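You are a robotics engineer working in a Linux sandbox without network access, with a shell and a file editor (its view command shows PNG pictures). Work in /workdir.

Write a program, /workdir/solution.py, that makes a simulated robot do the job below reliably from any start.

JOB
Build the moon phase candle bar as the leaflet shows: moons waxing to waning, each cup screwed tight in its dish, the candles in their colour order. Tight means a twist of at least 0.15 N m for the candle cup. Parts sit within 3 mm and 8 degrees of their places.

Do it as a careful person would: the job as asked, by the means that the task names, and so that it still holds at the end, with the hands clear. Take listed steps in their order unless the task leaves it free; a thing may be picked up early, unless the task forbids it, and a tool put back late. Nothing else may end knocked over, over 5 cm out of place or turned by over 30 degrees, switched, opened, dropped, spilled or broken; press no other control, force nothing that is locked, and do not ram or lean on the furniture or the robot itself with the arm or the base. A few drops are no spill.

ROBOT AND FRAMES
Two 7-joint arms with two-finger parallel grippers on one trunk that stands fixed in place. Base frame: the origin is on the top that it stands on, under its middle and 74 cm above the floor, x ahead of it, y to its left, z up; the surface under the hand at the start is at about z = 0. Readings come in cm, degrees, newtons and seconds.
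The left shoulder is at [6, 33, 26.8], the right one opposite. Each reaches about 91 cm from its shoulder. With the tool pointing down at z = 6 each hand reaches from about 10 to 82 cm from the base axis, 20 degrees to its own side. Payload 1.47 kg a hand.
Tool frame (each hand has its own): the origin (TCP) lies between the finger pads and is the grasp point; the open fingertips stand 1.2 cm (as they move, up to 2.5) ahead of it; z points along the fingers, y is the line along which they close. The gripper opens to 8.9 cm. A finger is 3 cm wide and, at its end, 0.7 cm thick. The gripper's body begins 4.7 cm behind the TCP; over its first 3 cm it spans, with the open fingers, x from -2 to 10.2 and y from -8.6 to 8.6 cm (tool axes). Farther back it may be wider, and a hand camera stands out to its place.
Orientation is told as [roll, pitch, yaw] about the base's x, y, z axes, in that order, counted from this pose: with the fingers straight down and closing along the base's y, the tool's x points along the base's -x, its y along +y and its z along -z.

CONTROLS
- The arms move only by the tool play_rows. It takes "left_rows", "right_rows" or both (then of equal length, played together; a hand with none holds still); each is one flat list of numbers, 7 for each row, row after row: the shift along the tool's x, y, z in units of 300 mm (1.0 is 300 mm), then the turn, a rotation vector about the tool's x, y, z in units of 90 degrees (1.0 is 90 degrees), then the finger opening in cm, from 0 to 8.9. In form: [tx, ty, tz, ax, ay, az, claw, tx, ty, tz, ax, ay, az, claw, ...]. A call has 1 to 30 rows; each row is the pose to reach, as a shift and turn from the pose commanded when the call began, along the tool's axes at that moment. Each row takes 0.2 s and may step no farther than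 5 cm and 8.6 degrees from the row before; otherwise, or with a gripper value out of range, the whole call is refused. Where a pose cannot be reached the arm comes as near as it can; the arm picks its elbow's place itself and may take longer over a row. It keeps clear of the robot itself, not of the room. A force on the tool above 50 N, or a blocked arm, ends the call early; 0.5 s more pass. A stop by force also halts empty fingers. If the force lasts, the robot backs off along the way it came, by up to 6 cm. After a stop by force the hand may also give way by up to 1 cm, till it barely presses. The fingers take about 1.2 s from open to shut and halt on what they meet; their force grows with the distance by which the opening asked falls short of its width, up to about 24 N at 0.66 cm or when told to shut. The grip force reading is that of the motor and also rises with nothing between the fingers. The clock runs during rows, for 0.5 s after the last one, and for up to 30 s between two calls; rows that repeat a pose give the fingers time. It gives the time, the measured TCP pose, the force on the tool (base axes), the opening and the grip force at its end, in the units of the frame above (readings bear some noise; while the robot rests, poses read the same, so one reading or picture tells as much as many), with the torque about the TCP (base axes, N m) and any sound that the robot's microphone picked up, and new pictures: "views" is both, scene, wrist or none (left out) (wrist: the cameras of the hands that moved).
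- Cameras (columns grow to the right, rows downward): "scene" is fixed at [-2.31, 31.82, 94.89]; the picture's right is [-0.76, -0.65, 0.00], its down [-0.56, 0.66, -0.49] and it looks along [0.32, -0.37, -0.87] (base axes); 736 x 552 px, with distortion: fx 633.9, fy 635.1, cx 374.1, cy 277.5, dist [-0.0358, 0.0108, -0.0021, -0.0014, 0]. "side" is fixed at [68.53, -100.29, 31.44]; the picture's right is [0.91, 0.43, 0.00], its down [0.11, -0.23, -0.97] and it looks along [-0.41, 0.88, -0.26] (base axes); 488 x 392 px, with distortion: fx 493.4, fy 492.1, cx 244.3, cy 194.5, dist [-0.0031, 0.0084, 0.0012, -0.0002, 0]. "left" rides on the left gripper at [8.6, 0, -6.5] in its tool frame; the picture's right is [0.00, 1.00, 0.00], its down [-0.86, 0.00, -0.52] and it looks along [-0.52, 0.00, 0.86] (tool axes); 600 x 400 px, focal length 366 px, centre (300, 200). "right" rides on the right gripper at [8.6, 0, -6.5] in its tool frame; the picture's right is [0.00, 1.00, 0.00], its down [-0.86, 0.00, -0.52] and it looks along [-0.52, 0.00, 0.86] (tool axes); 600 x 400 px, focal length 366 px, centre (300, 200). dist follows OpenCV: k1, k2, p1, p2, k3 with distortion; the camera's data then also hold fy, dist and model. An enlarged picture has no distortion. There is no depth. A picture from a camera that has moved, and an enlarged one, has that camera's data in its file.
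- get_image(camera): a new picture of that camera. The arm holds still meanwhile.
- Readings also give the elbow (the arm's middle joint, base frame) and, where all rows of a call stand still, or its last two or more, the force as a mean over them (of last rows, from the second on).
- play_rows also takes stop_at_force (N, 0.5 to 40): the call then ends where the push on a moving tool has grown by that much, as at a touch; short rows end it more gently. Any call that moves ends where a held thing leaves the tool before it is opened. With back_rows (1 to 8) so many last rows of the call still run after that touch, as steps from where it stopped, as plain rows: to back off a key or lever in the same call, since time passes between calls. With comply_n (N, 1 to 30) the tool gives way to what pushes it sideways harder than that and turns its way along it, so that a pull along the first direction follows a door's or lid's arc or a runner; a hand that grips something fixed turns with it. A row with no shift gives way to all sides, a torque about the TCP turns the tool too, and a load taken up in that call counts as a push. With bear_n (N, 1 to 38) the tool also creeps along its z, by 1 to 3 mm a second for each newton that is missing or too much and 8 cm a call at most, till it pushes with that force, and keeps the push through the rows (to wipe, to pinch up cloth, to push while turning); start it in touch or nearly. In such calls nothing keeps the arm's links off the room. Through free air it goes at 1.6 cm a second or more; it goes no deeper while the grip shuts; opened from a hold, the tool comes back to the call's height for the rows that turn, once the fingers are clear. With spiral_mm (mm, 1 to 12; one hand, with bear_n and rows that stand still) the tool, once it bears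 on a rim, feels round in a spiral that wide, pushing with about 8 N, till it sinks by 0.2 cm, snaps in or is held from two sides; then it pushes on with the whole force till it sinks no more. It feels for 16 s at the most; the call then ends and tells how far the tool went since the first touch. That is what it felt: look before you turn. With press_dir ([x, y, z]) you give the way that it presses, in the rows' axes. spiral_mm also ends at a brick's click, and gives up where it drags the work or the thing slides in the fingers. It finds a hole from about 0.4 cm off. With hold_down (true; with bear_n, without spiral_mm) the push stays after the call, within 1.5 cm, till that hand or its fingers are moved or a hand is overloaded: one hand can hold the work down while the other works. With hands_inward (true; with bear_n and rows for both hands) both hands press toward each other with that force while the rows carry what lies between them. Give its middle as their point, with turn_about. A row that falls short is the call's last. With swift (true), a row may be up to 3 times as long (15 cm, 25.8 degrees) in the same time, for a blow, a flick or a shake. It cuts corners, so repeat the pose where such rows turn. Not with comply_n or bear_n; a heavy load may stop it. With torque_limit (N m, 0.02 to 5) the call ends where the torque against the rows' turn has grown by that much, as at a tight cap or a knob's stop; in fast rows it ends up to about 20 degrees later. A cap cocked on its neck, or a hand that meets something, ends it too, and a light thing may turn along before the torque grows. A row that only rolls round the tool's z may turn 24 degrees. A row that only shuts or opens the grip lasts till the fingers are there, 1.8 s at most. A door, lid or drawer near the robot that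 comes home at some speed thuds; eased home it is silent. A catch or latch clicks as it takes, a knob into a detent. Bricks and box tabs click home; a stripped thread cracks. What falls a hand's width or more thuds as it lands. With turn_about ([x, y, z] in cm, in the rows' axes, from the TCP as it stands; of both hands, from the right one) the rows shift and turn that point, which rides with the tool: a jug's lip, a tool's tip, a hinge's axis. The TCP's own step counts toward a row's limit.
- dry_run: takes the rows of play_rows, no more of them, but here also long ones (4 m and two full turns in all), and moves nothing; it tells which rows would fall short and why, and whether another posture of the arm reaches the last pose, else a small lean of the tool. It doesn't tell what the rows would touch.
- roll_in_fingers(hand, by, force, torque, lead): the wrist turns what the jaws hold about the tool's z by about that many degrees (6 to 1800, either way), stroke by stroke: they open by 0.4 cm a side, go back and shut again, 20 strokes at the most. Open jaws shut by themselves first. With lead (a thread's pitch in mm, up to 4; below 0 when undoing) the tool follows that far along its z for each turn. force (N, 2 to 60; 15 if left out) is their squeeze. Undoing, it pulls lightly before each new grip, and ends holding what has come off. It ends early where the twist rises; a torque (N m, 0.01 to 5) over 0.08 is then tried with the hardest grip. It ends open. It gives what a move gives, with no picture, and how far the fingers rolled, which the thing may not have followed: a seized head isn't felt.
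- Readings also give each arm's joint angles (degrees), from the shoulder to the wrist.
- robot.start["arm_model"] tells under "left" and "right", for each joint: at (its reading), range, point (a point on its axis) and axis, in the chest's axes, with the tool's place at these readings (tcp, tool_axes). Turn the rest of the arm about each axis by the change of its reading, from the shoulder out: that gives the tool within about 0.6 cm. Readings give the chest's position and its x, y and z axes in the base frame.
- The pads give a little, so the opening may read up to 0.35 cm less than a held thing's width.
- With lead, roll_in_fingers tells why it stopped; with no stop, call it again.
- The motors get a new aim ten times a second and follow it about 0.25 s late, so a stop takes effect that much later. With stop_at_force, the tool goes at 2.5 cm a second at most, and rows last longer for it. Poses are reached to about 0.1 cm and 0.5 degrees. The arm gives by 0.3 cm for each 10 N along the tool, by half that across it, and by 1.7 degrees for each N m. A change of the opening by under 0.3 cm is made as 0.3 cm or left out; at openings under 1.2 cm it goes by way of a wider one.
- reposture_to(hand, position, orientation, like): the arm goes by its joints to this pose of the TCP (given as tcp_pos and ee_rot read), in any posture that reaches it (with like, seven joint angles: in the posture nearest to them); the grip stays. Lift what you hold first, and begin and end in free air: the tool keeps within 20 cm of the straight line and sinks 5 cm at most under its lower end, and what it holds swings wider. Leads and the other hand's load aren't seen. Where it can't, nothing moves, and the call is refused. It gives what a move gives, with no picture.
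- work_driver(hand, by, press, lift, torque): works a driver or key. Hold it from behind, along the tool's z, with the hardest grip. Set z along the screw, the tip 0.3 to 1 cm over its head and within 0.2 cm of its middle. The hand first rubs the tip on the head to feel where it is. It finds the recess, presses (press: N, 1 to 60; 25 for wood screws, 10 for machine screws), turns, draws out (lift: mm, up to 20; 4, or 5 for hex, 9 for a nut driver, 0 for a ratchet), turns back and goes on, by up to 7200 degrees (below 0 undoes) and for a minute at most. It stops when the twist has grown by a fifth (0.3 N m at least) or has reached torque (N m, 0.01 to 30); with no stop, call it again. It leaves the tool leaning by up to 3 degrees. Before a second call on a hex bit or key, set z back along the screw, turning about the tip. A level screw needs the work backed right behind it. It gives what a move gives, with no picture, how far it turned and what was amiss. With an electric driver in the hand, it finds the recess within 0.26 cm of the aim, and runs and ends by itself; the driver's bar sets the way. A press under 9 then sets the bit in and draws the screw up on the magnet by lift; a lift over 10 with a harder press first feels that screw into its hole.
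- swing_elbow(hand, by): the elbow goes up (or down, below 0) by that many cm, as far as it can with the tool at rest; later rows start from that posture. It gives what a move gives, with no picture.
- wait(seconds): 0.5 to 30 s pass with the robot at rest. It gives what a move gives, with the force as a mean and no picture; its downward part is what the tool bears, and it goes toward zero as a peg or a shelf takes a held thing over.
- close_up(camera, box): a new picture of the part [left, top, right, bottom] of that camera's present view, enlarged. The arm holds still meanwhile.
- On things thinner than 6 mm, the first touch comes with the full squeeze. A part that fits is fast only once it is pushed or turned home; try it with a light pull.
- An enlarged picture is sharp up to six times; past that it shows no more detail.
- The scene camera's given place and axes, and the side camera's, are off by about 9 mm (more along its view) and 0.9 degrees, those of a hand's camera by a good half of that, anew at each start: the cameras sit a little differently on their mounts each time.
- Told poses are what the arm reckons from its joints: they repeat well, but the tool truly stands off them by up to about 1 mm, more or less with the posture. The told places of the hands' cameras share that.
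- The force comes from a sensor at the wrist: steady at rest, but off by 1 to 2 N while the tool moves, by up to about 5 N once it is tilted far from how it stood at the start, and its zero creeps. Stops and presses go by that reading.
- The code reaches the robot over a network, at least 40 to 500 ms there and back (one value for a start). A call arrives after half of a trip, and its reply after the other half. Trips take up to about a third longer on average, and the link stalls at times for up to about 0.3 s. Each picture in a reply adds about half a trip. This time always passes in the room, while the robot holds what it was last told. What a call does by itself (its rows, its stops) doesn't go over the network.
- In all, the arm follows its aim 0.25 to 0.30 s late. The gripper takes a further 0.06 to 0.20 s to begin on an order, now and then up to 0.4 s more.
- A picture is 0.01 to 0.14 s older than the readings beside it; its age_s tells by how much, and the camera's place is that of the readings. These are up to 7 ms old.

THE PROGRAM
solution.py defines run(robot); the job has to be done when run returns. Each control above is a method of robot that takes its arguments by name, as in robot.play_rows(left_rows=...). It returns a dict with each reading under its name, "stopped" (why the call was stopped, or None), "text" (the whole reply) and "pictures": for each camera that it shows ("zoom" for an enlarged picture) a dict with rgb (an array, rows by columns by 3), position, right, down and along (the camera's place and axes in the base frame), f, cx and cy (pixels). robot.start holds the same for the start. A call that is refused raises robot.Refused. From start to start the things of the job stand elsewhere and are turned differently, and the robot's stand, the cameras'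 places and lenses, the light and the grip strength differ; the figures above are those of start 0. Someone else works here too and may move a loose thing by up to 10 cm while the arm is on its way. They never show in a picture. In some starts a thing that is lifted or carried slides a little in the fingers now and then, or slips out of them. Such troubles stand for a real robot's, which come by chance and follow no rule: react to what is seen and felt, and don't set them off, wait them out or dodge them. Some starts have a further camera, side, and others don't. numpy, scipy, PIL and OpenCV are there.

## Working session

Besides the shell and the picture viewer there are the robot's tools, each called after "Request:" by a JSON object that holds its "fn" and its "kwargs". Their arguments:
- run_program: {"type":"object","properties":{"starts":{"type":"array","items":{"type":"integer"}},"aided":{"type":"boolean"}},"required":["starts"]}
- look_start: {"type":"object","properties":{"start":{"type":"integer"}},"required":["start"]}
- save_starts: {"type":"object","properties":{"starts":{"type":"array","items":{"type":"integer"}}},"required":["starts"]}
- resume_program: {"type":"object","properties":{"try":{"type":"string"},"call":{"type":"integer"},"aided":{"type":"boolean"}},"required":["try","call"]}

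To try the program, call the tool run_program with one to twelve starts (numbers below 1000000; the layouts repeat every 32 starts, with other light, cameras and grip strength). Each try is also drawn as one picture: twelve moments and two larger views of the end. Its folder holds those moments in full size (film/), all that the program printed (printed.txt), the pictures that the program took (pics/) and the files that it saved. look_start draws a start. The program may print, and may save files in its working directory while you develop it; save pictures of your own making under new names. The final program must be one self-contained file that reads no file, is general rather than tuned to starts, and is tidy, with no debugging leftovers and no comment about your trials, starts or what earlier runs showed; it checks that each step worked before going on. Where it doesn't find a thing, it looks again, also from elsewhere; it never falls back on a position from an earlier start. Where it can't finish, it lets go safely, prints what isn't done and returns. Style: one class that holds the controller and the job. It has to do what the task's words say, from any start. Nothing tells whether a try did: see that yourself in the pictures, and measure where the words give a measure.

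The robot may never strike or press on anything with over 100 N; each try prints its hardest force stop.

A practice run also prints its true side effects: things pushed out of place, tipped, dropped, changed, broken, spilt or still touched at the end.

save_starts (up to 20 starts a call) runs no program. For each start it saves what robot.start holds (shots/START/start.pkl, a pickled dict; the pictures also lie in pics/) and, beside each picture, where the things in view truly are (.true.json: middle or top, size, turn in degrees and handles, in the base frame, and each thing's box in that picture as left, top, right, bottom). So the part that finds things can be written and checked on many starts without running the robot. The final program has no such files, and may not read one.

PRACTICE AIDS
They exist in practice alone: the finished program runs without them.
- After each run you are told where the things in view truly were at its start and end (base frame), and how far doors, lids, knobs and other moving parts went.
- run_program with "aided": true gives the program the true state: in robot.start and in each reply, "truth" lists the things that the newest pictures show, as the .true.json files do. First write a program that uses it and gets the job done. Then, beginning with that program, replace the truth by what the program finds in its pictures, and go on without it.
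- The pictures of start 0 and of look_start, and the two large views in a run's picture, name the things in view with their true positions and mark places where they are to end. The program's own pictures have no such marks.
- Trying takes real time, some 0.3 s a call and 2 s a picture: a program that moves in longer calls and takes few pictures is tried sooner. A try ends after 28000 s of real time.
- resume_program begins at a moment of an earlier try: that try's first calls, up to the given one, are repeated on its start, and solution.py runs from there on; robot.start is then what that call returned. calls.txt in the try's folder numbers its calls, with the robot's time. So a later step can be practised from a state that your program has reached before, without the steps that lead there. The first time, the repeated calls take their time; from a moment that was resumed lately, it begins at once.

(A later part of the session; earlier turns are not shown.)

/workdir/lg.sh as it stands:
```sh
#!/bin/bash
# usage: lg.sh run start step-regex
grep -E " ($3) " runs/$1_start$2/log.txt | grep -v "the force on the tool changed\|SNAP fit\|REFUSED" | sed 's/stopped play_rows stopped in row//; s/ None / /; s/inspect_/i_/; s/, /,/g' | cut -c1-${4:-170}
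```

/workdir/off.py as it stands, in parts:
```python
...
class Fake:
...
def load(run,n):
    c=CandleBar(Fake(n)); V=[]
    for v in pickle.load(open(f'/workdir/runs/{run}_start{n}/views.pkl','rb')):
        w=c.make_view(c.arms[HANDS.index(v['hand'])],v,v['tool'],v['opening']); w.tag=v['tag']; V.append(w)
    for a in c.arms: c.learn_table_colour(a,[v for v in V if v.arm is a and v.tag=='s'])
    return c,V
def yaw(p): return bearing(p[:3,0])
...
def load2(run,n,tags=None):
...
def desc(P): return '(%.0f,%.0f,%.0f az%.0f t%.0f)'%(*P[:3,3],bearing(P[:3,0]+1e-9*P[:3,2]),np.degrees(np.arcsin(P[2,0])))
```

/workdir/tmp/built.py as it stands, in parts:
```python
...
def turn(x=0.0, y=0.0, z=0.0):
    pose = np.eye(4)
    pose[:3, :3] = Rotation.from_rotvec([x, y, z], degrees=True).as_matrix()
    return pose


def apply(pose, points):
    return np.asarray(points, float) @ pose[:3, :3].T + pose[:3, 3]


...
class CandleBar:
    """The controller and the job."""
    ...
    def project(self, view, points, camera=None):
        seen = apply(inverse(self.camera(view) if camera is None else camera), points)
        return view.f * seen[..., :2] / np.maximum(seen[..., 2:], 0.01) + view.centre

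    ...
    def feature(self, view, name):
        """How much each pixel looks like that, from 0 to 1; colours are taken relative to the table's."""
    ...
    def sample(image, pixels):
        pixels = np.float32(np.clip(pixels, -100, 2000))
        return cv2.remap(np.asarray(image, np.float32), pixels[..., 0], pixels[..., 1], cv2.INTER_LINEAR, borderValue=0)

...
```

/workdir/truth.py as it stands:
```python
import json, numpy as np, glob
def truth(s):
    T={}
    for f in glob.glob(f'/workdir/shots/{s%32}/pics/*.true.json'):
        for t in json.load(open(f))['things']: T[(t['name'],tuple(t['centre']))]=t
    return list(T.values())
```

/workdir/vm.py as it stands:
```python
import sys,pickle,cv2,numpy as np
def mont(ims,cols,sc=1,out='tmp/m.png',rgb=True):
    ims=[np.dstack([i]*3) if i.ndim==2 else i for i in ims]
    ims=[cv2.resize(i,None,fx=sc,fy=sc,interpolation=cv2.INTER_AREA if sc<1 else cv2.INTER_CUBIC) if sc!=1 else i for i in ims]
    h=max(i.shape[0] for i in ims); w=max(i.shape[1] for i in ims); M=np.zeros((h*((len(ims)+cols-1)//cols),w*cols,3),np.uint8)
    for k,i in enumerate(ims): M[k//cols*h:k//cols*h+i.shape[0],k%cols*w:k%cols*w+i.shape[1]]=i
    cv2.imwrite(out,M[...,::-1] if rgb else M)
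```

```bash
cd /workdir; cat > tmp/a.py <<'EOF'
exec(open('/workdir/off.py').read())
D=pickle.load(open('/workdir/runs/036_start67/views.pkl','rb'))
last=None
for v in D['views']:
    if v['truth'] and v['n']<215:
        t=v['truth']
        t=t if isinstance(t,list) else t
        cs=[(np.round(x.get('middle',x.get('top')),1).tolist(),x.get('turn')) for x in t if 'crescent' in x['name'] and x.get('middle')[1]>0]
        if cs and cs!=last: print(v['n'],v['step'],v['tag'],v['hand'],desc(v['tool']),cs); last=cs
print([ (v['n'],v['step'],v['tag']) for v in D['views'] if 55<v['n']<215])
EOF
python tmp/a.py; ./lg.sh 036 67 "moon[0-5]" 200 | grep -E "take|held|SNAP"
```

```text
65 t93 moon0 SNAP real 222
72 t120 moon0 take right moon crescent cost 2.33 tilt -20.0 q [-40,-46,27,167,40,70,48]
76 t126 moon0 sight take moon crescent [28.48,-27.98,2.0] ax [0.0,0.0,1.0] d [-0.1,-0.03] score 0.86
80 t135 moon0 held w 0.79
91 t157 moon0  5 (right hand): it sank and bears again,or is held fro [11.25,-20.86,6.85] F [-0.3,-0.5,0.4] w 0.79
91 t157 moon0 spiral text ['the right tool went since the first touch: [0.01,-0.11,-0.92]','stopped in row 5 (right hand): it sank and bears again,or is held from two sides; the commanded pose is now 
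94 t160 moon1 SNAP real 378
97 t167 moon1 take right moon half cost 2.02 tilt -20.0 q [39,-51,-35,168,-48,73,-52]
101 t171 moon1 sight take moon half [28.59,-41.9,2.0] ax [0.0,0.0,1.0] d [-0.06,0.09] score 0.76
105 t181 moon1 held w 0.79
114 t196 moon1  5 (right hand): it sank and bears again,or is held fro [11.32,-15.05,6.83] F [-0.3,0.1,0.5] w 0.79
114 t196 moon1 spiral text ['the right tool went since the first touch: [0.03,-0.13,-0.92]','stopped in row 5 (right hand): it sank and bears again,or is held from two sides; the commanded pose is now
117 t200 moon2 SNAP real 472
121 t205 moon2 take right moon gibbous cost 1.18 tilt -20.0 q [-25,-32,-3,163,18,62,48]
125 t210 moon2 sight take moon gibbous [28.33,-34.95,2.0] ax [0.0,0.0,1.0] d [-0.28,0.1] score 0.82
129 t218 moon2 held w 0.79
140 t240 moon2  5 (right hand): it sank and bears again,or is held fro [11.53,-9.55,6.8] F [0.7,-0.7,0.7] w 0.79
140 t240 moon2 spiral text ['the right tool went since the first touch: [0.12,-0.01,0.0]','stopped in row 5 (right hand): it sank and bears again,or is held from two sides; the commanded pose is now t
143 t243 moon3 SNAP real 579
150 t255 moon3 take left moon full cost 2.69 tilt 0.0 q [32,-33,0,163,0,50,-62]
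154 t261 moon3 sight take moon full [28.96,18.7,2.0] ax [0.0,0.0,1.0] d [-0.09,0.16] score 0.83
158 t270 moon3 held w 0.79
167 t285 moon3  5 (left hand): it sank and bears again,or is held from [11.4,-4.68,6.53] F [0.0,-0.2,0.7] w 0.79
167 t285 moon3 spiral text ['the left tool went since the first touch: [-0.01,0.18,-0.86]','stopped in row 5 (left hand): it sank and bears again,or is held from two sides; the commanded pose is now t
170 t288 moon4 SNAP real 666
172 t291 moon4 take left moon gibbous cost 3.02 tilt 0.0 q [22,-41,0,165,0,56,-74]
176 t296 moon4 sight take moon gibbous [29.27,24.15,2.0] ax [0.0,0.0,1.0] d [-0.12,-0.0] score 0.85
180 t306 moon4 held w 0.79
191 t321 moon5 SNAP real 727
193 t323 moon5 take left moon half cost 3.6 tilt 0.0 q [48,-19,0,153,0,46,138]
197 t328 moon5 sight take moon half [28.35,7.35,2.0] ax [0.0,0.0,1.0] d [0.17,-0.11] score 0.77
201 t337 moon5 held w 0.79Traceback (most recent call last):
  File "/workdir/tmp/a.py", line 8, in <module>
    cs=[(np.round(x.get('middle',x.get('top')),1).tolist(),x.get('turn')) for x in t if 'crescent' in x['name'] and x.get('middle')[1]>0]
                                                                                                                    ~~~~~~~~~~~~~~~^^^
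TypeError: 'NoneType' object is not subscriptable
```

```bash
cd /workdir; cat > tmp/a.py <<'EOF'
exec(open('/workdir/off.py').read())
D=pickle.load(open('/workdir/runs/036_start67/views.pkl','rb'))
print([v for v in D['views'] if v['truth']][5]['truth'][:2])
last=None
for v in D['views']:
    if v['truth'] and v['n']<215:
        cs=[{k:w for k,w in x.items() if k not in('box','boxes','name','size')} for x in v['truth'] if 'crescent' in x['name']]
        if cs and cs!=last and v['n']>140: print(v['n'],v['step'],v['tag'],v['hand'],desc(v['tool']),cs); last=cs
EOF
python tmp/a.py
```

```text
[{'name': 'candle bar', 'centre': [15.1, -4.9, 1.7], 'size': [42.0, 11.6, 3.4], 'yaw': 89.0, 'tilt': 0, 'foot_top_z': [0.0, 3.4]}, {'name': 'crescent moon', 'centre': [28.6, 12.5, 4.1], 'size': [3.9, 1.0, 6.4], 'yaw': -94.0, 'tilt': 0, 'foot_top_z': [0.9, 7.3]}]
143 moon2 confirm right (12,-7,13 az90 t-20) [{'centre': [28.6, 12.5, 4.1], 'yaw': -94.0, 'tilt': 0, 'foot_top_z': [0.9, 7.3]}, {'centre': [11.3, -21.6, 4.3], 'yaw': 89.0, 'tilt': 0, 'foot_top_z': [1.1, 7.5]}]
181 moon4 take left (29,24,15 az-91 t0) [{'centre': [28.6, 12.5, 4.1], 'yaw': -93.0, 'tilt': 0, 'foot_top_z': [0.9, 7.3]}, {'centre': [11.3, -21.6, 4.3], 'yaw': 89.0, 'tilt': 0, 'foot_top_z': [1.1, 7.5]}]
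202 moon5 take left (28,8,13 az93 t0) [{'centre': [26.9, 11.0, 2.5], 'yaw': -29.0, 'tilt': 91, 'foot_top_z': [1.9, 3.0]}, {'centre': [11.3, -21.6, 4.3], 'yaw': 89.0, 'tilt': 0, 'foot_top_z': [1.1, 7.5]}]
```

```bash
cd /workdir; cat > tmp/a.py <<'EOF'
exec(open('/workdir/off.py').read())
D=pickle.load(open('/workdir/runs/036_start67/views.pkl','rb'))
ims=[]
for v in D['views']:
    if 170<v['n']<215:
        print(v['n'],v['step'],v['tag'],v['hand'],desc(v['tool']),v['opening'],[(x['name'][:5],x['centre'],x['tilt']) for x in v['truth'] or [] if 'moon' in x['name'] and x['centre'][0]>20])
        im=cv2.imdecode(v['rgb'],1); cv2.putText(im,str(v['n']),(5,25),0,1,(255,255,255),2); ims.append(im)
ims=(ims+ims)[:9]
cv2.imwrite('/workdir/tmp/m.png',np.vstack([np.hstack(ims[i:i+3]) for i in (0,3,6)])[...,::-1])
EOF
python tmp/a.py; sed -n 178,205p runs/036_start67/calls.txt | tr '\n' ';'; awk '$1>=180 && $1<=203' runs/036_start67/log.txt | cut -c1-220
```

```text
172 moon4 peer left (33,23,14 az-6 t-22) 1.87 [('cresc', [28.6, 12.5, 4.1], 0), ('gibbo', [29.3, 23.7, 4.1], 0), ('half ', [28.3, 8.0, 4.1], 0)]
176 moon4 take left (29,24,15 az-96 t-0) 1.87 [('cresc', [28.6, 12.5, 4.1], 0), ('gibbo', [29.3, 23.7, 4.1], 0), ('half ', [28.3, 8.0, 4.1], 0)]
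181 moon4 take left (29,24,15 az-91 t0) 0.79 [('cresc', [28.6, 12.5, 4.1], 0), ('gibbo', [29.3, 23.7, 11.1], 1), ('half ', [28.3, 8.0, 4.1], 0)]
185 moon4 fit left (11,0,15 az-91 t0) 0.79 [('cresc', [28.6, 12.5, 4.1], 0), ('half ', [28.3, 8.0, 4.1], 0)]
191 moon4 confirm left (11,0,16 az-91 t-0) 1.87 [('cresc', [28.6, 12.5, 4.1], 0), ('half ', [28.3, 8.0, 4.1], 0)]
193 moon5 peer left (32,8,14 az0 t-22) 1.87 [('cresc', [28.6, 12.5, 4.1], 0), ('half ', [28.3, 8.0, 4.1], 0)]
197 moon5 take left (28,8,13 az90 t0) 1.87 [('cresc', [28.6, 12.5, 4.1], 0), ('half ', [28.3, 8.0, 4.1], 0)]
202 moon5 take left (28,8,13 az93 t0) 0.79 [('cresc', [26.9, 11.0, 2.5], 91), ('half ', [28.3, 8.0, 11.1], 0)]
205 moon5 fit left (12,6,13 az-91 t-0) 0.79 [('cresc', [26.9, 11.0, 2.5], 91)]
210 moon5 confirm left (12,6,14 az-90 t0) 1.87 [('cresc', [26.9, 11.0, 2.5], 91)]
212 moon6 peer left (32,12,14 az-4 t-22) 1.87 [('cresc', [26.9, 11.0, 2.5], 91)]
178 301.2 s play_rows;179 302.8 s play_rows;180 305.7 s play_rows;181 305.9 s get_image;182 307.4 s reposture_to;183 309.6 s reposture_to;184 309.8 s dry_run;185 310.0 s get_image;186 313.1 s play_rows;187 315.3 s play_rows;188 317.1 s play_rows;189 318.5 s play_rows;190 320.6 s play_rows;191 320.9 s get_image;192 322.9 s reposture_to;193 323.1 s get_image;194 324.8 s play_rows;195 327.9 s reposture_to;196 328.1 s dry_run;197 328.4 s get_image;198 329.4 s play_rows;199 332.8 s play_rows;200 334.4 s play_rows;201 337.1 s play_rows;202 337.3 s get_image;203 341.4 s reposture_to;204 341.6 s dry_run;205 341.8 s get_image;180 t306 moon4 held w 0.79
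181 t306 moon4 SNAP fit
181 t306 moon4 vias 1
185 t310 moon4 bar d [-0.07, 0.07] -0.04
187 t315 moon4 stopped play_rows stopped in row 7 (left hand): the force on the tool changed by as much [11.44, 0.35, 9.3] F [0.6, -0.3, 0.1] w 0.79
187 t315 moon4 lower 0.92 F [0.6, -0.3, 0.1]
188 t317 moon4 press {} 0.31 off [0.03, -0.01]
191 t321 moon4 bar d [0.1, -0.01] -0.12
191 t321 moon4 shows ('moon', 4) [0.88]
191 t321 moon5 SNAP real 727
193 t323 moon5 sight inspect_moon moon half [28.19, 7.46, 2.0] ax [0.0, 0.0, 1.0] d [-0.07, -0.01] score 0.9
193 t323 moon5 take left moon half cost 3.6 tilt 0.0 q [48, -19, 0, 153, 0, 46, 138]
197 t328 moon5 sight take moon half [28.35, 7.35, 2.0] ax [0.0, 0.0, 1.0] d [0.17, -0.11] score 0.77
201 t337 moon5 held w 0.79
202 t337 moon5 SNAP fit
```

View /workdir/tmp/m.png

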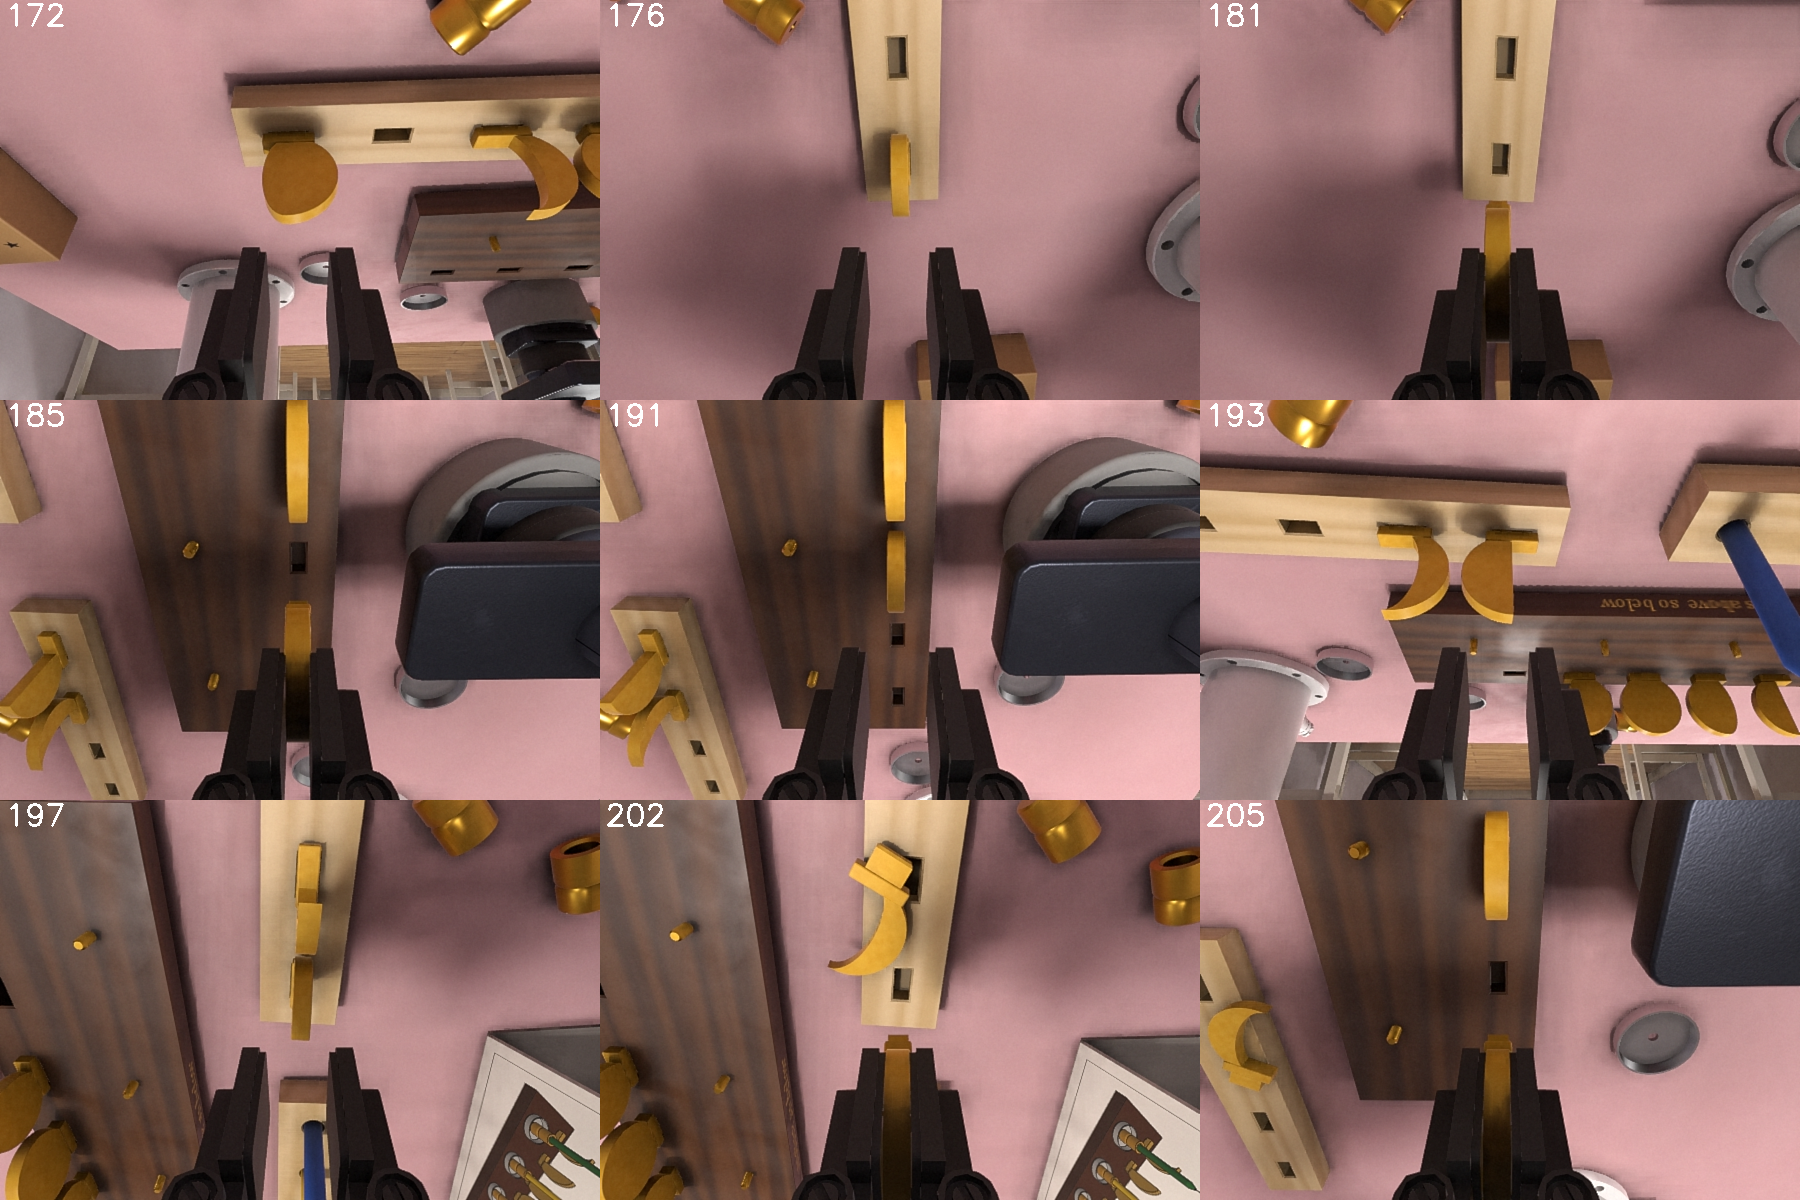

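```bash
cd /workdir; cat > solution.py <<'EOF'
import numpy as np, cv2
def run(robot):
    r = robot.start
    ims = []
    def show(r):
        p = robot.get_image(camera='left'); ims.append(p['pictures']['left']['rgb'])
        print(r['t'], r['left_tcp_pos'], r['left_ee_rot'], r['left_grip_width'], r['left_ft_force'], [(x['name'][:5],x['centre'],x['tilt'],x['yaw']) for x in p['truth'] if 'moon' in x['name'] and x['centre'][0]>20])
    show(r)
    show(robot.play_rows(left_rows=[0,0,0,0,0,0,0.0]))
    for d in (1.4, 1.4, 1.4, 2.8):
        n = round(d/.7)
        show(robot.play_rows(left_rows=[v for k in range(1,n+1) for v in [0,0,-d/30*k/n,0,0,0,0.0]]))
    cv2.imwrite('seq.png', np.vstack([np.hstack([i[0:400, 130:470] for i in row]) for row in (ims[:3], ims[3:])])[..., ::-1])
EOF
```

```text
(no output)
```

Request:
{"fn": "resume_program", "kwargs": {"try": "036_start67", "call": 199, "aided": true}}

```text
start 67: the program ran to its end; ended at 341 s after 11 calls; force stops 0; side effects: mb moon5 is still touched; picture: runs/037_start67/film.png
truly, at the start (base frame, cm): candle bar middle [15.1, -4.9, 1.7], turned 89.0 degrees; crescent moon middle [28.6, 12.5, 4.1], turned -94.0 degrees; half moon middle [28.5, -41.4, 4.1], turned 90.0 degrees; gibbous moon middle [29.3, 23.7, 4.1], turned -94.0 degrees; full moon middle [29.0, 18.6, 4.1], turned -94.0 degrees; gibbous moon middle [28.5, -35.6, 4.1], turned -90.0 degrees; half moon middle [28.3, 8.0, 4.1], turned 86.0 degrees; crescent moon middle [28.5, -28.6, 4.1], turned -90.0 degrees; drip dish middle [1.5, 12.3, 0.6], turned 121.0 degrees; drip dish middle [10.1, 23.1, 0.6], turned 10.0 degrees; drip dish middle [18.4, -35.9, 0.6], turned 79.0 degrees; drip dish middle [35.8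, -50.7, 0.6], turned -79.0 degrees; chime candle middle [28.8, -14.3, 5.6], turned -92.0 degrees; chime candle middle [29.0, -9.1, 5.6], turned -92.0 degrees; chime candle middle [28.7, -19.5, 5.6], turned -92.0 degrees; chime candle middle [29.2, -3.9, 5.6], turned -92.0 degrees
truly, at the end (base frame, cm): candle bar middle [15.1, -4.9, 1.7], turned 89.0 degrees; crescent moon middle [28.6, 12.5, 4.1], turned -91.0 degrees; half moon middle [11.4, -15.8, 4.3], turned 89.0 degrees; gibbous moon middle [11.6, 0.5, 4.3], turned -91.0 degrees; full moon middle [11.5, -4.8, 4.3], turned -91.0 degrees; gibbous moon middle [11.5, -10.0, 4.3], turned 90.0 degrees; half moon middle [28.4, 8.0, 11.1], turned 93.0 degrees; crescent moon middle [11.3, -21.6, 4.3], turned 89.0 degrees; drip dish middle [1.5, 12.3, 0.6], turned 121.0 degrees; drip dish middle [10.1, 23.1, 0.6], turned 10.0 degrees; drip dish middle [18.4, -35.9, 0.6], turned 79.0 degrees; drip dish middle [35.8, -50.7, 0.6], turned -79.0 degrees; chime candle middle [28.8, -14.3, 5.6], turned -92.0 degrees; chime candle middle [29.0, -9.1, 5.6], turned -92.0 degrees; chime candle middle [28.7, -19.5, 5.6], turned -92.0 degrees; chime candle middle [29.2, -3.9, 5.6], turned -92.0 degrees
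332.8 [28.29, 8.5, 6.28] [0.0, 0.3, -87.4] 1.87 [-0.2, 0.3, -0.3] [('cresc', [28.6, 12.5, 4.1], 0, -93.0), ('half ', [28.3, 8.0, 4.1], 0, 87.0)]
334.7 [28.29, 8.5, 6.3] [0.0, 0.3, -87.6] 0.79 [-0.1, -0.1, 0.5] [('cresc', [28.6, 12.5, 4.1], 0, -93.0), ('half ', [28.4, 8.0, 4.1], 0, 92.0)]
336.2 [28.35, 8.48, 7.65] [0.0, 0.2, -87.4] 0.79 [-0.4, -0.3, -0.3] [('cresc', [28.6, 12.5, 4.1], 0, -91.0), ('half ', [28.4, 8.0, 5.5], 0, 93.0)]
337.6 [28.33, 8.48, 9.05] [0.0, 0.3, -87.4] 0.79 [-0.5, -0.1, -0.4] [('cresc', [28.6, 12.5, 4.1], 0, -91.0), ('half ', [28.4, 8.0, 6.9], 0, 93.0)]
339.1 [28.33, 8.5, 10.47] [0.0, 0.3, -87.4] 0.79 [-0.1, -0.3, -0.6] [('cresc', [28.6, 12.5, 4.1], 0, -91.0), ('half ', [28.4, 8.0, 8.3], 0, 93.0)]
340.9 [28.33, 8.47, 13.28] [0.0, 0.2, -87.4] 0.79 [0.4, -0.2, 0.3] [('cresc', [28.6, 12.5, 4.1], 0, -91.0), ('half ', [28.4, 8.0, 11.1], 0, 93.0)]
```

View /workdir/runs/037_start67/seq.png

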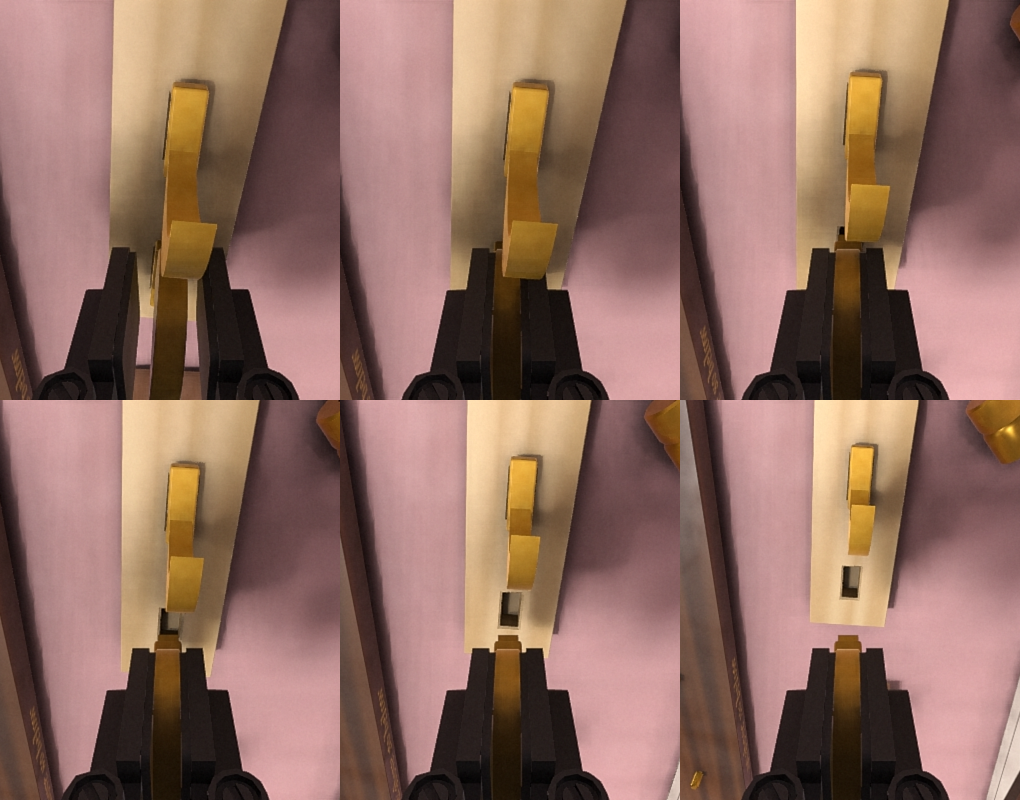

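```bash
cd /workdir; ls runs | tail -5; ls runs/036_start67/film
```

```text
036_start79
036_start80
036_start81
036_start82
037_start67
00_0s.png
01_58s.png
02_124s.png
03_200s.png
04_315s.png
05_482s.png
06_735s.png
07_911s.png
08_1144s.png
09_1440s.png
10_1800s.png
11_2148s.png
```

```bash
cd /workdir; cat > solution.py <<'EOF'
import numpy as np, cv2
def run(robot):
    r = robot.start
    ims = []
    def show(r):
        p = robot.get_image(camera='left'); ims.append(p['pictures']['left']['rgb'])
        print(r['t'], r['left_tcp_pos'], r['left_ee_rot'], r['left_grip_width'], r['left_ft_force'], [(x['name'][:5],x['centre'],x['tilt'],x['yaw']) for x in p['truth'] if 'moon' in x['name'] and x['centre'][0]>20], [l for l in r['text'].split('\n') if l.startswith('sound')])
    print(r['t'], r['left_tcp_pos'], r['left_ee_rot'], r['left_grip_width'], r['left_ft_force'])
    for d in (3.5, 3.5):
        n = round(d/.7)
        show(robot.play_rows(left_rows=[v for k in range(1,n+1) for v in [0,0,-d/30*k/n,0,0,0,0.0]]))
    cv2.imwrite('seq.png', np.hstack([i[0:400, 130:470] for i in ims])[..., ::-1])
EOF
```

```text
(no output)
```

Request:
{"fn": "resume_program", "kwargs": {"try": "036_start67", "call": 200, "aided": true}}

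```text
start 67: the program ran to its end; ended at 339 s after 4 calls; force stops 0; side effects: mb moon5 is still touched; picture: runs/038_start67/film.png
truly, at the start (base frame, cm): candle bar middle [15.1, -4.9, 1.7], turned 89.0 degrees; crescent moon middle [28.6, 12.5, 4.1], turned -94.0 degrees; half moon middle [28.5, -41.4, 4.1], turned 90.0 degrees; gibbous moon middle [29.3, 23.7, 4.1], turned -94.0 degrees; full moon middle [29.0, 18.6, 4.1], turned -94.0 degrees; gibbous moon middle [28.5, -35.6, 4.1], turned -90.0 degrees; half moon middle [28.3, 8.0, 4.1], turned 86.0 degrees; crescent moon middle [28.5, -28.6, 4.1], turned -90.0 degrees; drip dish middle [1.5, 12.3, 0.6], turned 121.0 degrees; drip dish middle [10.1, 23.1, 0.6], turned 10.0 degrees; drip dish middle [18.4, -35.9, 0.6], turned 79.0 degrees; drip dish middle [35.8, -50.7, 0.6], turned -79.0 degrees; chime candle middle [28.8, -14.3, 5.6], turned -92.0 degrees; chime candle middle [29.0, -9.1, 5.6], turned -92.0 degrees; chime candle middle [28.7, -19.5, 5.6], turned -92.0 degrees; chime candle middle [29.2, -3.9, 5.6], turned -92.0 degrees
truly, at the end (base frame, cm): candle bar middle [15.1, -4.9, 1.7], turned 89.0 degrees; crescent moon middle [26.9, 11.0, 2.5], turned -29.0 degrees; half moon middle [11.4, -15.8, 4.3], turned 89.0 degrees; gibbous moon middle [11.6, 0.5, 4.3], turned -91.0 degrees; full moon middle [11.5, -4.8, 4.3], turned -91.0 degrees; gibbous moon middle [11.5, -10.0, 4.3], turned 90.0 degrees; half moon middle [28.3, 8.0, 11.1], turned 93.0 degrees; crescent moon middle [11.3, -21.6, 4.3], turned 89.0 degrees; drip dish middle [1.5, 12.3, 0.6], turned 121.0 degrees; drip dish middle [10.1, 23.1, 0.6], turned 10.0 degrees; drip dish middle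 [18.4, -35.9, 0.6], turned 79.0 degrees; drip dish middle [35.8, -50.7, 0.6], turned -79.0 degrees; chime candle middle [28.8, -14.3, 5.6], turned -92.0 degrees; chime candle middle [29.0, -9.1, 5.6], turned -92.0 degrees; chime candle middle [28.7, -19.5, 5.6], turned -92.0 degrees; chime candle middle [29.2, -3.9, 5.6], turned -92.0 degrees
334.4 [28.29, 8.5, 6.28] [0.0, 0.3, -87.6] 0.79 [0.0, -0.1, -0.3]
336.1 [28.3, 8.43, 9.78] [0.0, 0.2, -87.5] 0.79 [0.0, -0.4, -0.1] [('cresc', [28.5, 11.3, 3.9], 48, -65.0), ('half ', [28.4, 8.0, 7.6], 0, 93.0)] []
338.2 [28.27, 8.5, 13.27] [0.0, 0.3, -87.4] 0.79 [-0.2, -0.2, -0.7] [('cresc', [26.9, 11.0, 2.5], 91, -29.0), ('half ', [28.3, 8.0, 11.1], 0, 93.0)] []
```

```bash
cd /workdir; cp runs/038_start67/seq.png tmp/seq38.png; cat > solution.py <<'EOF'
import numpy as np, cv2
def run(robot):
    r = robot.start
    ims = []
    def show(r):
        p = robot.get_image(camera='left'); ims.append(p['pictures']['left']['rgb'])
        print(r['t'], r['left_tcp_pos'], r['left_ee_rot'], r['left_grip_width'], r['left_ft_force'], r['left_wrist_torque'], [(x['name'][:5],x['centre'],x['tilt'],x['yaw']) for x in p['truth'] if 'moon' in x['name'] and x['centre'][0]>20], [l for l in r['text'].split('\n') if l.startswith('sound')])
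    print(r['t'], r['left_tcp_pos'], r['left_ee_rot'], r['left_grip_width'], r['left_ft_force'])
    for d in (.4, .4, .4, .4, .4, 1):
        n = 1
        show(robot.play_rows(left_rows=[v for k in range(1,n+1) for v in [0,0,-d/30*k/n,0,0,0,0.0]]))
    cv2.imwrite('seq.png', np.vstack([np.hstack([cv2.resize(i[0:300, 200:420],None,fx=2,fy=2) for i in row]) for row in (ims[:3], ims[3:])])[..., ::-1])
EOF
```

```text
(no output)
```

Request:
{"fn": "resume_program", "kwargs": {"try": "036_start67", "call": 200, "aided": true}}

```text
start 67: the program ran to its end; ended at 342 s after 12 calls; force stops 0; side effects: mb moon5 is still touched; picture: runs/039_start67/film.png
truly, at the start (base frame, cm): candle bar middle [15.1, -4.9, 1.7], turned 89.0 degrees; crescent moon middle [28.6, 12.5, 4.1], turned -94.0 degrees; half moon middle [28.5, -41.4, 4.1], turned 90.0 degrees; gibbous moon middle [29.3, 23.7, 4.1], turned -94.0 degrees; full moon middle [29.0, 18.6, 4.1], turned -94.0 degrees; gibbous moon middle [28.5, -35.6, 4.1], turned -90.0 degrees; half moon middle [28.3, 8.0, 4.1], turned 86.0 degrees; crescent moon middle [28.5, -28.6, 4.1], turned -90.0 degrees; drip dish middle [1.5, 12.3, 0.6], turned 121.0 degrees; drip dish middle [10.1, 23.1, 0.6], turned 10.0 degrees; drip dish middle [18.4, -35.9, 0.6], turned 79.0 degrees; drip dish middle [35.8, -50.7, 0.6], turned -79.0 degrees; chime candle middle [28.8, -14.3, 5.6], turned -92.0 degrees; chime candle middle [29.0, -9.1, 5.6], turned -92.0 degrees; chime candle middle [28.7, -19.5, 5.6], turned -92.0 degrees; chime candle middle [29.2, -3.9, 5.6], turned -92.0 degrees
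truly, at the end (base frame, cm): candle bar middle [15.1, -4.9, 1.7], turned 89.0 degrees; crescent moon middle [28.6, 12.3, 4.1], turned -91.0 degrees; half moon middle [11.4, -15.8, 4.3], turned 89.0 degrees; gibbous moon middle [11.6, 0.5, 4.3], turned -91.0 degrees; full moon middle [11.5, -4.8, 4.3], turned -91.0 degrees; gibbous moon middle [11.5, -10.0, 4.3], turned 90.0 degrees; half moon middle [28.3, 8.0, 7.1], turned 93.0 degrees; crescent moon middle [11.3, -21.6, 4.3], turned 89.0 degrees; drip dish middle [1.5, 12.3, 0.6], turned 121.0 degrees; drip dish middle [10.1, 23.1, 0.6], turned 10.0 degrees; drip dish middle [18.4, -35.9, 0.6], turned 79.0 degrees; drip dish middle [35.8, -50.7, 0.6], turned -79.0 degrees; chime candle middle [28.8, -14.3, 5.6], turned -92.0 degrees; chime candle middle [29.0, -9.1, 5.6], turned -92.0 degrees; chime candle middle [28.7, -19.5, 5.6], turned -92.0 degrees; chime candle middle [29.2, -3.9, 5.6], turned -92.0 degrees
334.4 [28.29, 8.5, 6.28] [0.0, 0.3, -87.6] 0.79 [0.0, -0.1, -0.3]
335.3 [28.27, 8.53, 6.65] [0.0, 0.3, -87.6] 0.79 [0.6, 0.1, -1.1] [0.01, 0.0, -0.08] [('cresc', [28.6, 12.6, 4.4], 1, -93.0), ('half ', [28.3, 8.1, 4.5], 0, 92.0)] []
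336.6 [28.28, 8.53, 7.02] [0.0, 0.3, -87.5] 0.79 [0.1, 0.4, -1.5] [-0.02, -0.06, -0.07] [('cresc', [28.6, 12.6, 4.6], 2, -92.0), ('half ', [28.3, 8.1, 4.9], 0, 93.0)] []
337.9 [28.28, 8.53, 7.38] [0.0, 0.3, -87.5] 0.79 [0.0, 0.4, -1.5] [0.01, -0.05, -0.06] [('cresc', [28.6, 12.7, 4.9], 3, -92.0), ('half ', [28.3, 8.1, 5.2], 0, 93.0)] []
339.2 [28.33, 8.37, 7.89] [0.0, 0.3, -87.5] 0.79 [-0.3, -0.5, -0.5] [0.04, -0.04, -0.02] [('cresc', [28.5, 12.0, 4.2], 7, -92.0), ('half ', [28.4, 7.9, 5.8], 0, 93.0)] []
340.5 [28.3, 8.52, 8.3] [0.0, 0.3, -87.4] 0.79 [0.1, 0.2, -0.4] [-0.05, 0.01, -0.01] [('cresc', [28.6, 12.3, 4.1], 0, -91.0), ('half ', [28.3, 8.1, 6.1], 0, 93.0)] []
341.7 [28.28, 8.43, 9.28] [0.0, 0.3, -87.5] 0.79 [-0.3, -0.1, -0.6] [0.0, -0.05, -0.01] [('cresc', [28.6, 12.3, 4.1], 0, -91.0), ('half ', [28.3, 8.0, 7.1], 0, 93.0)] []
```

View /workdir/tmp/seq38.png

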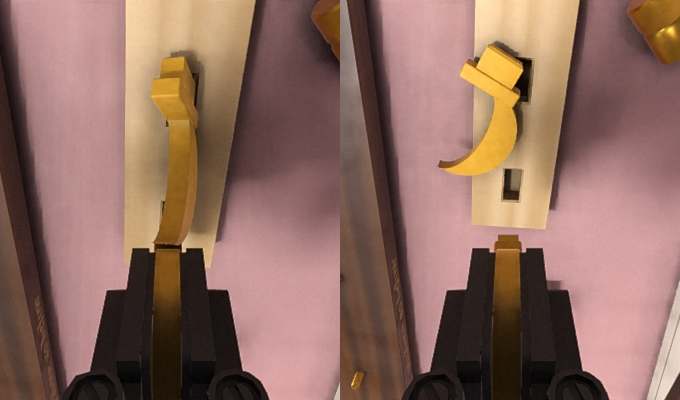

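```bash
cd /workdir; cat > tmp/yw.py <<'EOF'
exec(open('/workdir/off.py').read())
cases=[]
for run,ns in (('032',range(32,42)),('036',[67,74,75,76,77,79,80,81,82])):
    for n in ns:
        c,V=load2(run,n,('take','peer'))
        row=[]
        for i,v in enumerate(V):
            if v.tag=='take' and v.found is not None and v.found[0]=='moon' and not v.load:
                P=v.found[2]
                t=min([x for x in v.truth if 'moon' in x['name']],key=lambda x:np.linalg.norm(np.array(x['centre'][:2])-P[:2,3]))
                part=min([p for p in v.parts if p[0]=='moon'],key=lambda p:np.linalg.norm(p[2][:2,3]-P[:2,3]))
                e=lambda Q:(yaw(Q)-t['yaw']+90)%180-90
                row.append('%s%+.0f>%+.1f'%(v.found[1][0],e(part[2]),e(P)))
                for w in (v,V[i-1]): w.arm=SimpleNamespace(mount=w.arm.mount,table_colour=w.arm.table_colour,name=w.arm.name)
                cases.append(dict(run=run,n=n,view=v,peer=V[i-1],truth=t,part=part,found=v.found))
        print(run,n,' '.join(row))
pickle.dump(cases,open('/workdir/tmp/yw.pkl','wb'))
EOF
python tmp/yw.py
```

```text
032 32 c-1>-0.2 h+1>+1.5 g-5>-0.6 f-1>+0.8 g-0>+0.2 h-0>-0.3 c-0>+0.1
032 33 c+1>+0.2 h-3>-3.9 g+1>-1.9 f+1>-0.8 g+1>+1.0 h+1>+1.1 c+1>+1.0
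032 34 c+1>+0.0 h+1>+2.3 g+1>+0.9 f-1>-0.4 g-1>+1.7 h+1>-0.9 c-1>+1.6
032 35 c-0>-0.3 h-0>-0.9 g-0>+0.0 g-0>+0.2 f+0>+1.8 g-0>+2.7 h+0>-1.6 c-0>-2.5
032 36 c-1>+0.1 h-1>+0.5 g-1>-2.3 f-1>+0.4 g+1>+1.0 h+1>-1.2 c-1>-1.5
032 37 c-1>+3.0 h-1>-3.5 g-2>+3.8 f-1>+0.7 g-1>+1.5 h-1>+2.2 c+3>+4.3
032 38 c-0>-0.4 h-0>-1.7 g-0>+0.5 f+0>+0.4 g+1>+0.1 h+1>+2.1 c+1>+0.8
032 39 c-0>+3.9 h-0>-2.5 g-1>-0.9 f+0>+0.2 g-0>-0.1 h-0>+0.5 c-0>+0.3
032 40 c+1>+0.1 h+1>-1.7 g-1>-0.8 f+1>+0.8 g+1>+2.4 h-0>-3.3 c+1>+0.9
032 41 c-2>-1.9 h+2>+2.6 g-2>-2.7 f-2>+0.4 g-0>+0.4 h-0>+1.9 c-0>+0.3
036 67 c-0>-1.1 h-0>-0.2 g+4>+4.3 f+0>-0.4 g-2>+3.5 h+3>+5.7
036 74 c-0>+0.3 h+2>+1.8 g-4>+0.6 f+0>+1.1 g+1>+0.0 h+1>-0.1 c+1>+1.2
036 75 c-2>+1.3 h+0>-1.6 g-2>+3.5 f-2>+1.1 g+2>-0.5 h+2>-3.1 c-0>+1.0
036 76 c-2>-1.6 h+2>-0.8 g-6>-1.3 f-2>+1.7 g+3>+2.7 h+3>+2.7 c-1>-0.9
036 77 c+2>+2.0 h+2>-1.3 g-2>+3.0 f-2>+2.2 g-0>-0.3 h-0>+0.8 c-0>+2.9
036 79 c-0>+1.0 h-0>-0.5 g-0>+3.1 f-4>-0.4 g-0>+0.1 h-0>+1.3 c-0>+0.2
036 80 c+2>+4.0 h+2>+2.6 g+1>+0.8 f-2>+0.3 g-2>+1.0 h+2>-2.7 c-2>+0.3
036 81 c-0>+3.6 h+4>-1.0 g-0>-1.9 f+0>+0.1 g-2>+1.9 h+1>-0.5 c+2>+0.4
036 82 c-0>-0.4 h-0>-1.3 g-0>+1.0 f+0>+0.1 g+2>+2.2 h-2>+1.0 c-2>+2.4
```

```bash
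cd /workdir; cat > tmp/yw2.py <<'EOF'
exec(open('/workdir/off.py').read())
cases=pickle.load(open('/workdir/tmp/yw.pkl','rb'))
c=CandleBar(Fake(0))
def rack_turn(self, view, pose, name, L, W=3.5):
    grid = np.dstack([*np.meshgrid(np.arange(-L, L, 0.1), np.arange(-W, W, 0.04)), np.zeros((len(np.arange(-W,W,.04)), len(np.arange(-L,L,.1))))])
    def straightness(angle):
        pixels = self.project(view, apply(pose @ turn(z=angle), grid))
        shown = self.sample(view.visible, pixels)
        slopes = np.diff(self.sample(self.feature(view, name), pixels), axis=0) * (np.minimum(shown[1:], shown[:-1]) > 0.99)
        return (slopes.sum(1) ** 2).sum()
    return max(np.arange(-10, 10.1, 0.5), key=straightness)
for which in ('view','peer'):
  for name,L in (('table',7),('light',7),('light',10),('table',10)):
    E=[]
    for i,k in enumerate(cases):
        v=k[which]; v.number=10*i+(which=='view')
        P=k['part'][2].copy(); P[:2,3]=k['found'][2][:2,3]
        E.append((yaw(P)+rack_turn(c,v,P,name,L)-k['truth']['yaw']+90)%180-90)
    E=np.array(E); print(which,name,L,'sd %.2f'%E.std(),'worst',np.sort(abs(E))[-8:])
EOF
python tmp/yw2.py
```

```text
view table 7 sd 0.36 worst [0.5 0.5 0.5 0.5 0.5 0.5 0.5 0.5]
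view light 7 sd 0.38 worst [0.5 0.5 0.5 0.5 0.5 1.  1.  1.5]
view light 10 sd 0.37 worst [0.5 0.5 0.5 0.5 0.5 0.5 0.5 1.5]
view table 10 sd 0.35 worst [0.5 0.5 0.5 0.5 0.5 0.5 0.5 0.5]
peer table 7 sd 1.17 worst [3.  3.  3.  3.5 3.5 3.5 4.  4. ]
peer light 7 sd 0.41 worst [0.5 0.5 0.5 1.  1.  1.  1.  1.5]
peer light 10 sd 0.38 worst [0.5 0.5 0.5 1.  1.  1.  1.  1. ]
peer table 10 sd 0.94 worst [2.  2.  2.5 2.5 2.5 2.5 3.  3. ]
```

```bash
cd /workdir; ./lg.sh 036 77 cup1 210 | grep -v vias | head -70
```

```text
396 t710 cup1 SNAP real 1634
398 t712 cup1 sight i_cup cup [3.43,-10.6,1.2] ax [-0.07,1.0,0.0] d [-0.14,0.01] score 0.8
407 t728 cup1 sight i_cup cup [3.51,-10.84,1.2] ax [-0.08,1.0,0.0] d [-0.07,-0.24] score 0.81
411 t736 cup1 sight i_cup cup [3.52,-10.86,1.2] ax [-0.09,1.0,0.0] d [0.02,-0.02] score 0.83
411 t736 cup1 stage to [24.0,12.0,1.2] ax [1.0,0.0,0.0]
411 t736 cup1 take right cup cost 1.48 tilt -0.0 q [159,-89,-68,168,-68,93,-127]
417 t760 cup1 sight take cup [3.6,-10.88,1.2] ax [-0.09,1.0,0.0] d [0.07,-0.02] score 0.87
421 t768 cup1  8 (right hand): the held thing left the tool; the comma [3.64,-11.0,7.49] F [0.2,0.1,0.0] w 1.64
421 t768 cup1 SETBACK the cup is not in the hand
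423 t771 cup1 SNAP survey
448 t800 cup1 bar d [-0.94,1.64] 18.2
448 t800 cup1 stock 12 3s cagr(37,-32)62 caye(37,-27)69 care(36,-37)59 cabl(38,-22)66 cu(-1,-63)72 cu(2,-11)69 cu(7,-44)68
448 t800 cup1 SNAP real 1786
450 t806 cup1 sight i_cup cup [2.27,-11.48,1.2] ax [-0.07,1.0,0.0] d [-0.13,-0.07] score 0.8
459 t822 cup1 sight i_cup cup [2.33,-11.55,1.2] ax [-0.08,1.0,0.0] d [-0.06,-0.15] score 0.8
462 t829 cup1 sight i_cup cup [2.37,-11.71,1.2] ax [-0.07,1.0,0.0] d [0.04,-0.16] score 0.82
462 t829 cup1 stage to [24.0,12.0,1.2] ax [-0.5,-0.87,0.0]
462 t829 cup1 take right cup cost 1.56 tilt -0.0 q [167,-104,-69,168,-72,108,-118]
468 t851 cup1 sight take cup [2.32,-11.52,1.2] ax [-0.07,1.0,0.0] d [-0.05,0.19] score 0.88
472 t861 cup1 held w 2.32
479 t872 cup1 lower 0.11 F [0.4,0.4,-0.4]
483 t877 cup1 sight i_cup cup [24.05,12.12,1.2] ax [0.5,0.86,0.0] d [0.05,0.12] score 0.87
485 t879 cup1 sight i_cup cup [24.07,12.06,1.2] ax [0.46,0.89,0.0] d [0.02,-0.06] score 0.85
485 t879 cup1 stage to [18.0,0.0,1.55] ax [0.0,0.0,1.0]
485 t879 cup1 take left cup cost 8.04 tilt 45.0 q [3,-9,1,160,49,61,-150]
496 t901 cup1 sight take cup [24.07,12.3,1.2] ax [0.45,0.89,0.0] d [0.0,0.24] score 0.8
500 t910 cup1 held w 2.24
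506 t921 cup1 lower 0.23 F [-0.7,-0.8,-0.1]
510 t927 cup1 sight i_cup cup [18.01,-0.18,1.55] ax [0.0,0.0,1.0] d [0.01,-0.18] score 0.85
512 t929 cup1 sight i_cup cup [18.06,-0.13,1.55] ax [0.0,0.0,1.0] d [0.05,0.05] score 0.84
512 t929 cup1 take right cup cost 3.0 tilt 0.0 q [70,-12,0,151,0,41,-5]
521 t944 cup1 sight take cup [18.05,-0.03,1.55] ax [0.0,0.0,1.0] d [-0.02,0.09] score 0.85
525 t953 cup1 held w 2.2
534 t963 cup1 BAR FAILED
534 t963 cup1 SETBACK the bar is not where it was
534 t963 cup1 put back
543 t978 cup1 lower 0.29 F [0.4,0.7,0.2]
546 t983 cup1 SNAP survey
571 t1010 cup1 BAR FAILED
571 t1010 cup1 bar d [0.5,-1.77] -18.05
571 t1010 cup1 stock 12 2s cagr(37,-32)63 caye(37,-27)66 care(36,-37)61 cabl(38,-22)68 cu(7,-44)74 cu(-1,-63)71 cu(18,0)60
571 t1010 cup1 SNAP real 2192
573 t1016 cup1 sight i_cup cup [18.07,0.38,1.2] ax [-0.03,1.0,0.0] d [0.03,0.34] score 0.86
575 t1019 cup1 sight i_cup cup [18.11,-0.26,1.55] ax [0.0,0.0,1.0] d [0.04,-0.64] score 0.84
575 t1019 cup1 take right cup cost 3.09 tilt 0.0 q [70,-12,0,151,0,41,-5]
584 t1033 cup1 sight take cup [18.08,-0.16,1.55] ax [0.0,0.0,1.0] d [-0.03,0.1] score 0.84
588 t1042 cup1 held w 2.2
597 t1051 cup1 bar d [0.0,0.08] 0.36
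599 t1057 cup1 lower -0.01 F [0.0,0.6,-1.0]
601 t1118 cup1 ['fingers rolled: 550.0','strokes: 7'] [21.73,-26.61,6.79] q [-52,-27,57,163,-142,-39,130]
602 t1186 cup1 ['fingers rolled: 640.0','strokes: 8'] [22.23,-26.67,6.75] q [-56,-30,60,163,-139,-40,106]
603 t1206 cup1 stopped roll_in_fingers the twist at the wrist rose to the torque asked for [22.21,-26.71,6.7] F [0.5,0.1,-0.4] w 3.69
603 t1206 cup1 ['fingers rolled: 1.0','strokes: 2'] [22.21,-26.71,6.7] q [-27,-14,41,159,-164,-32,30]
606 t1210 cup1 bar d [0.96,1.19] -2.87
606 t1210 cup1 shows ('cup',1) [0.66]
```

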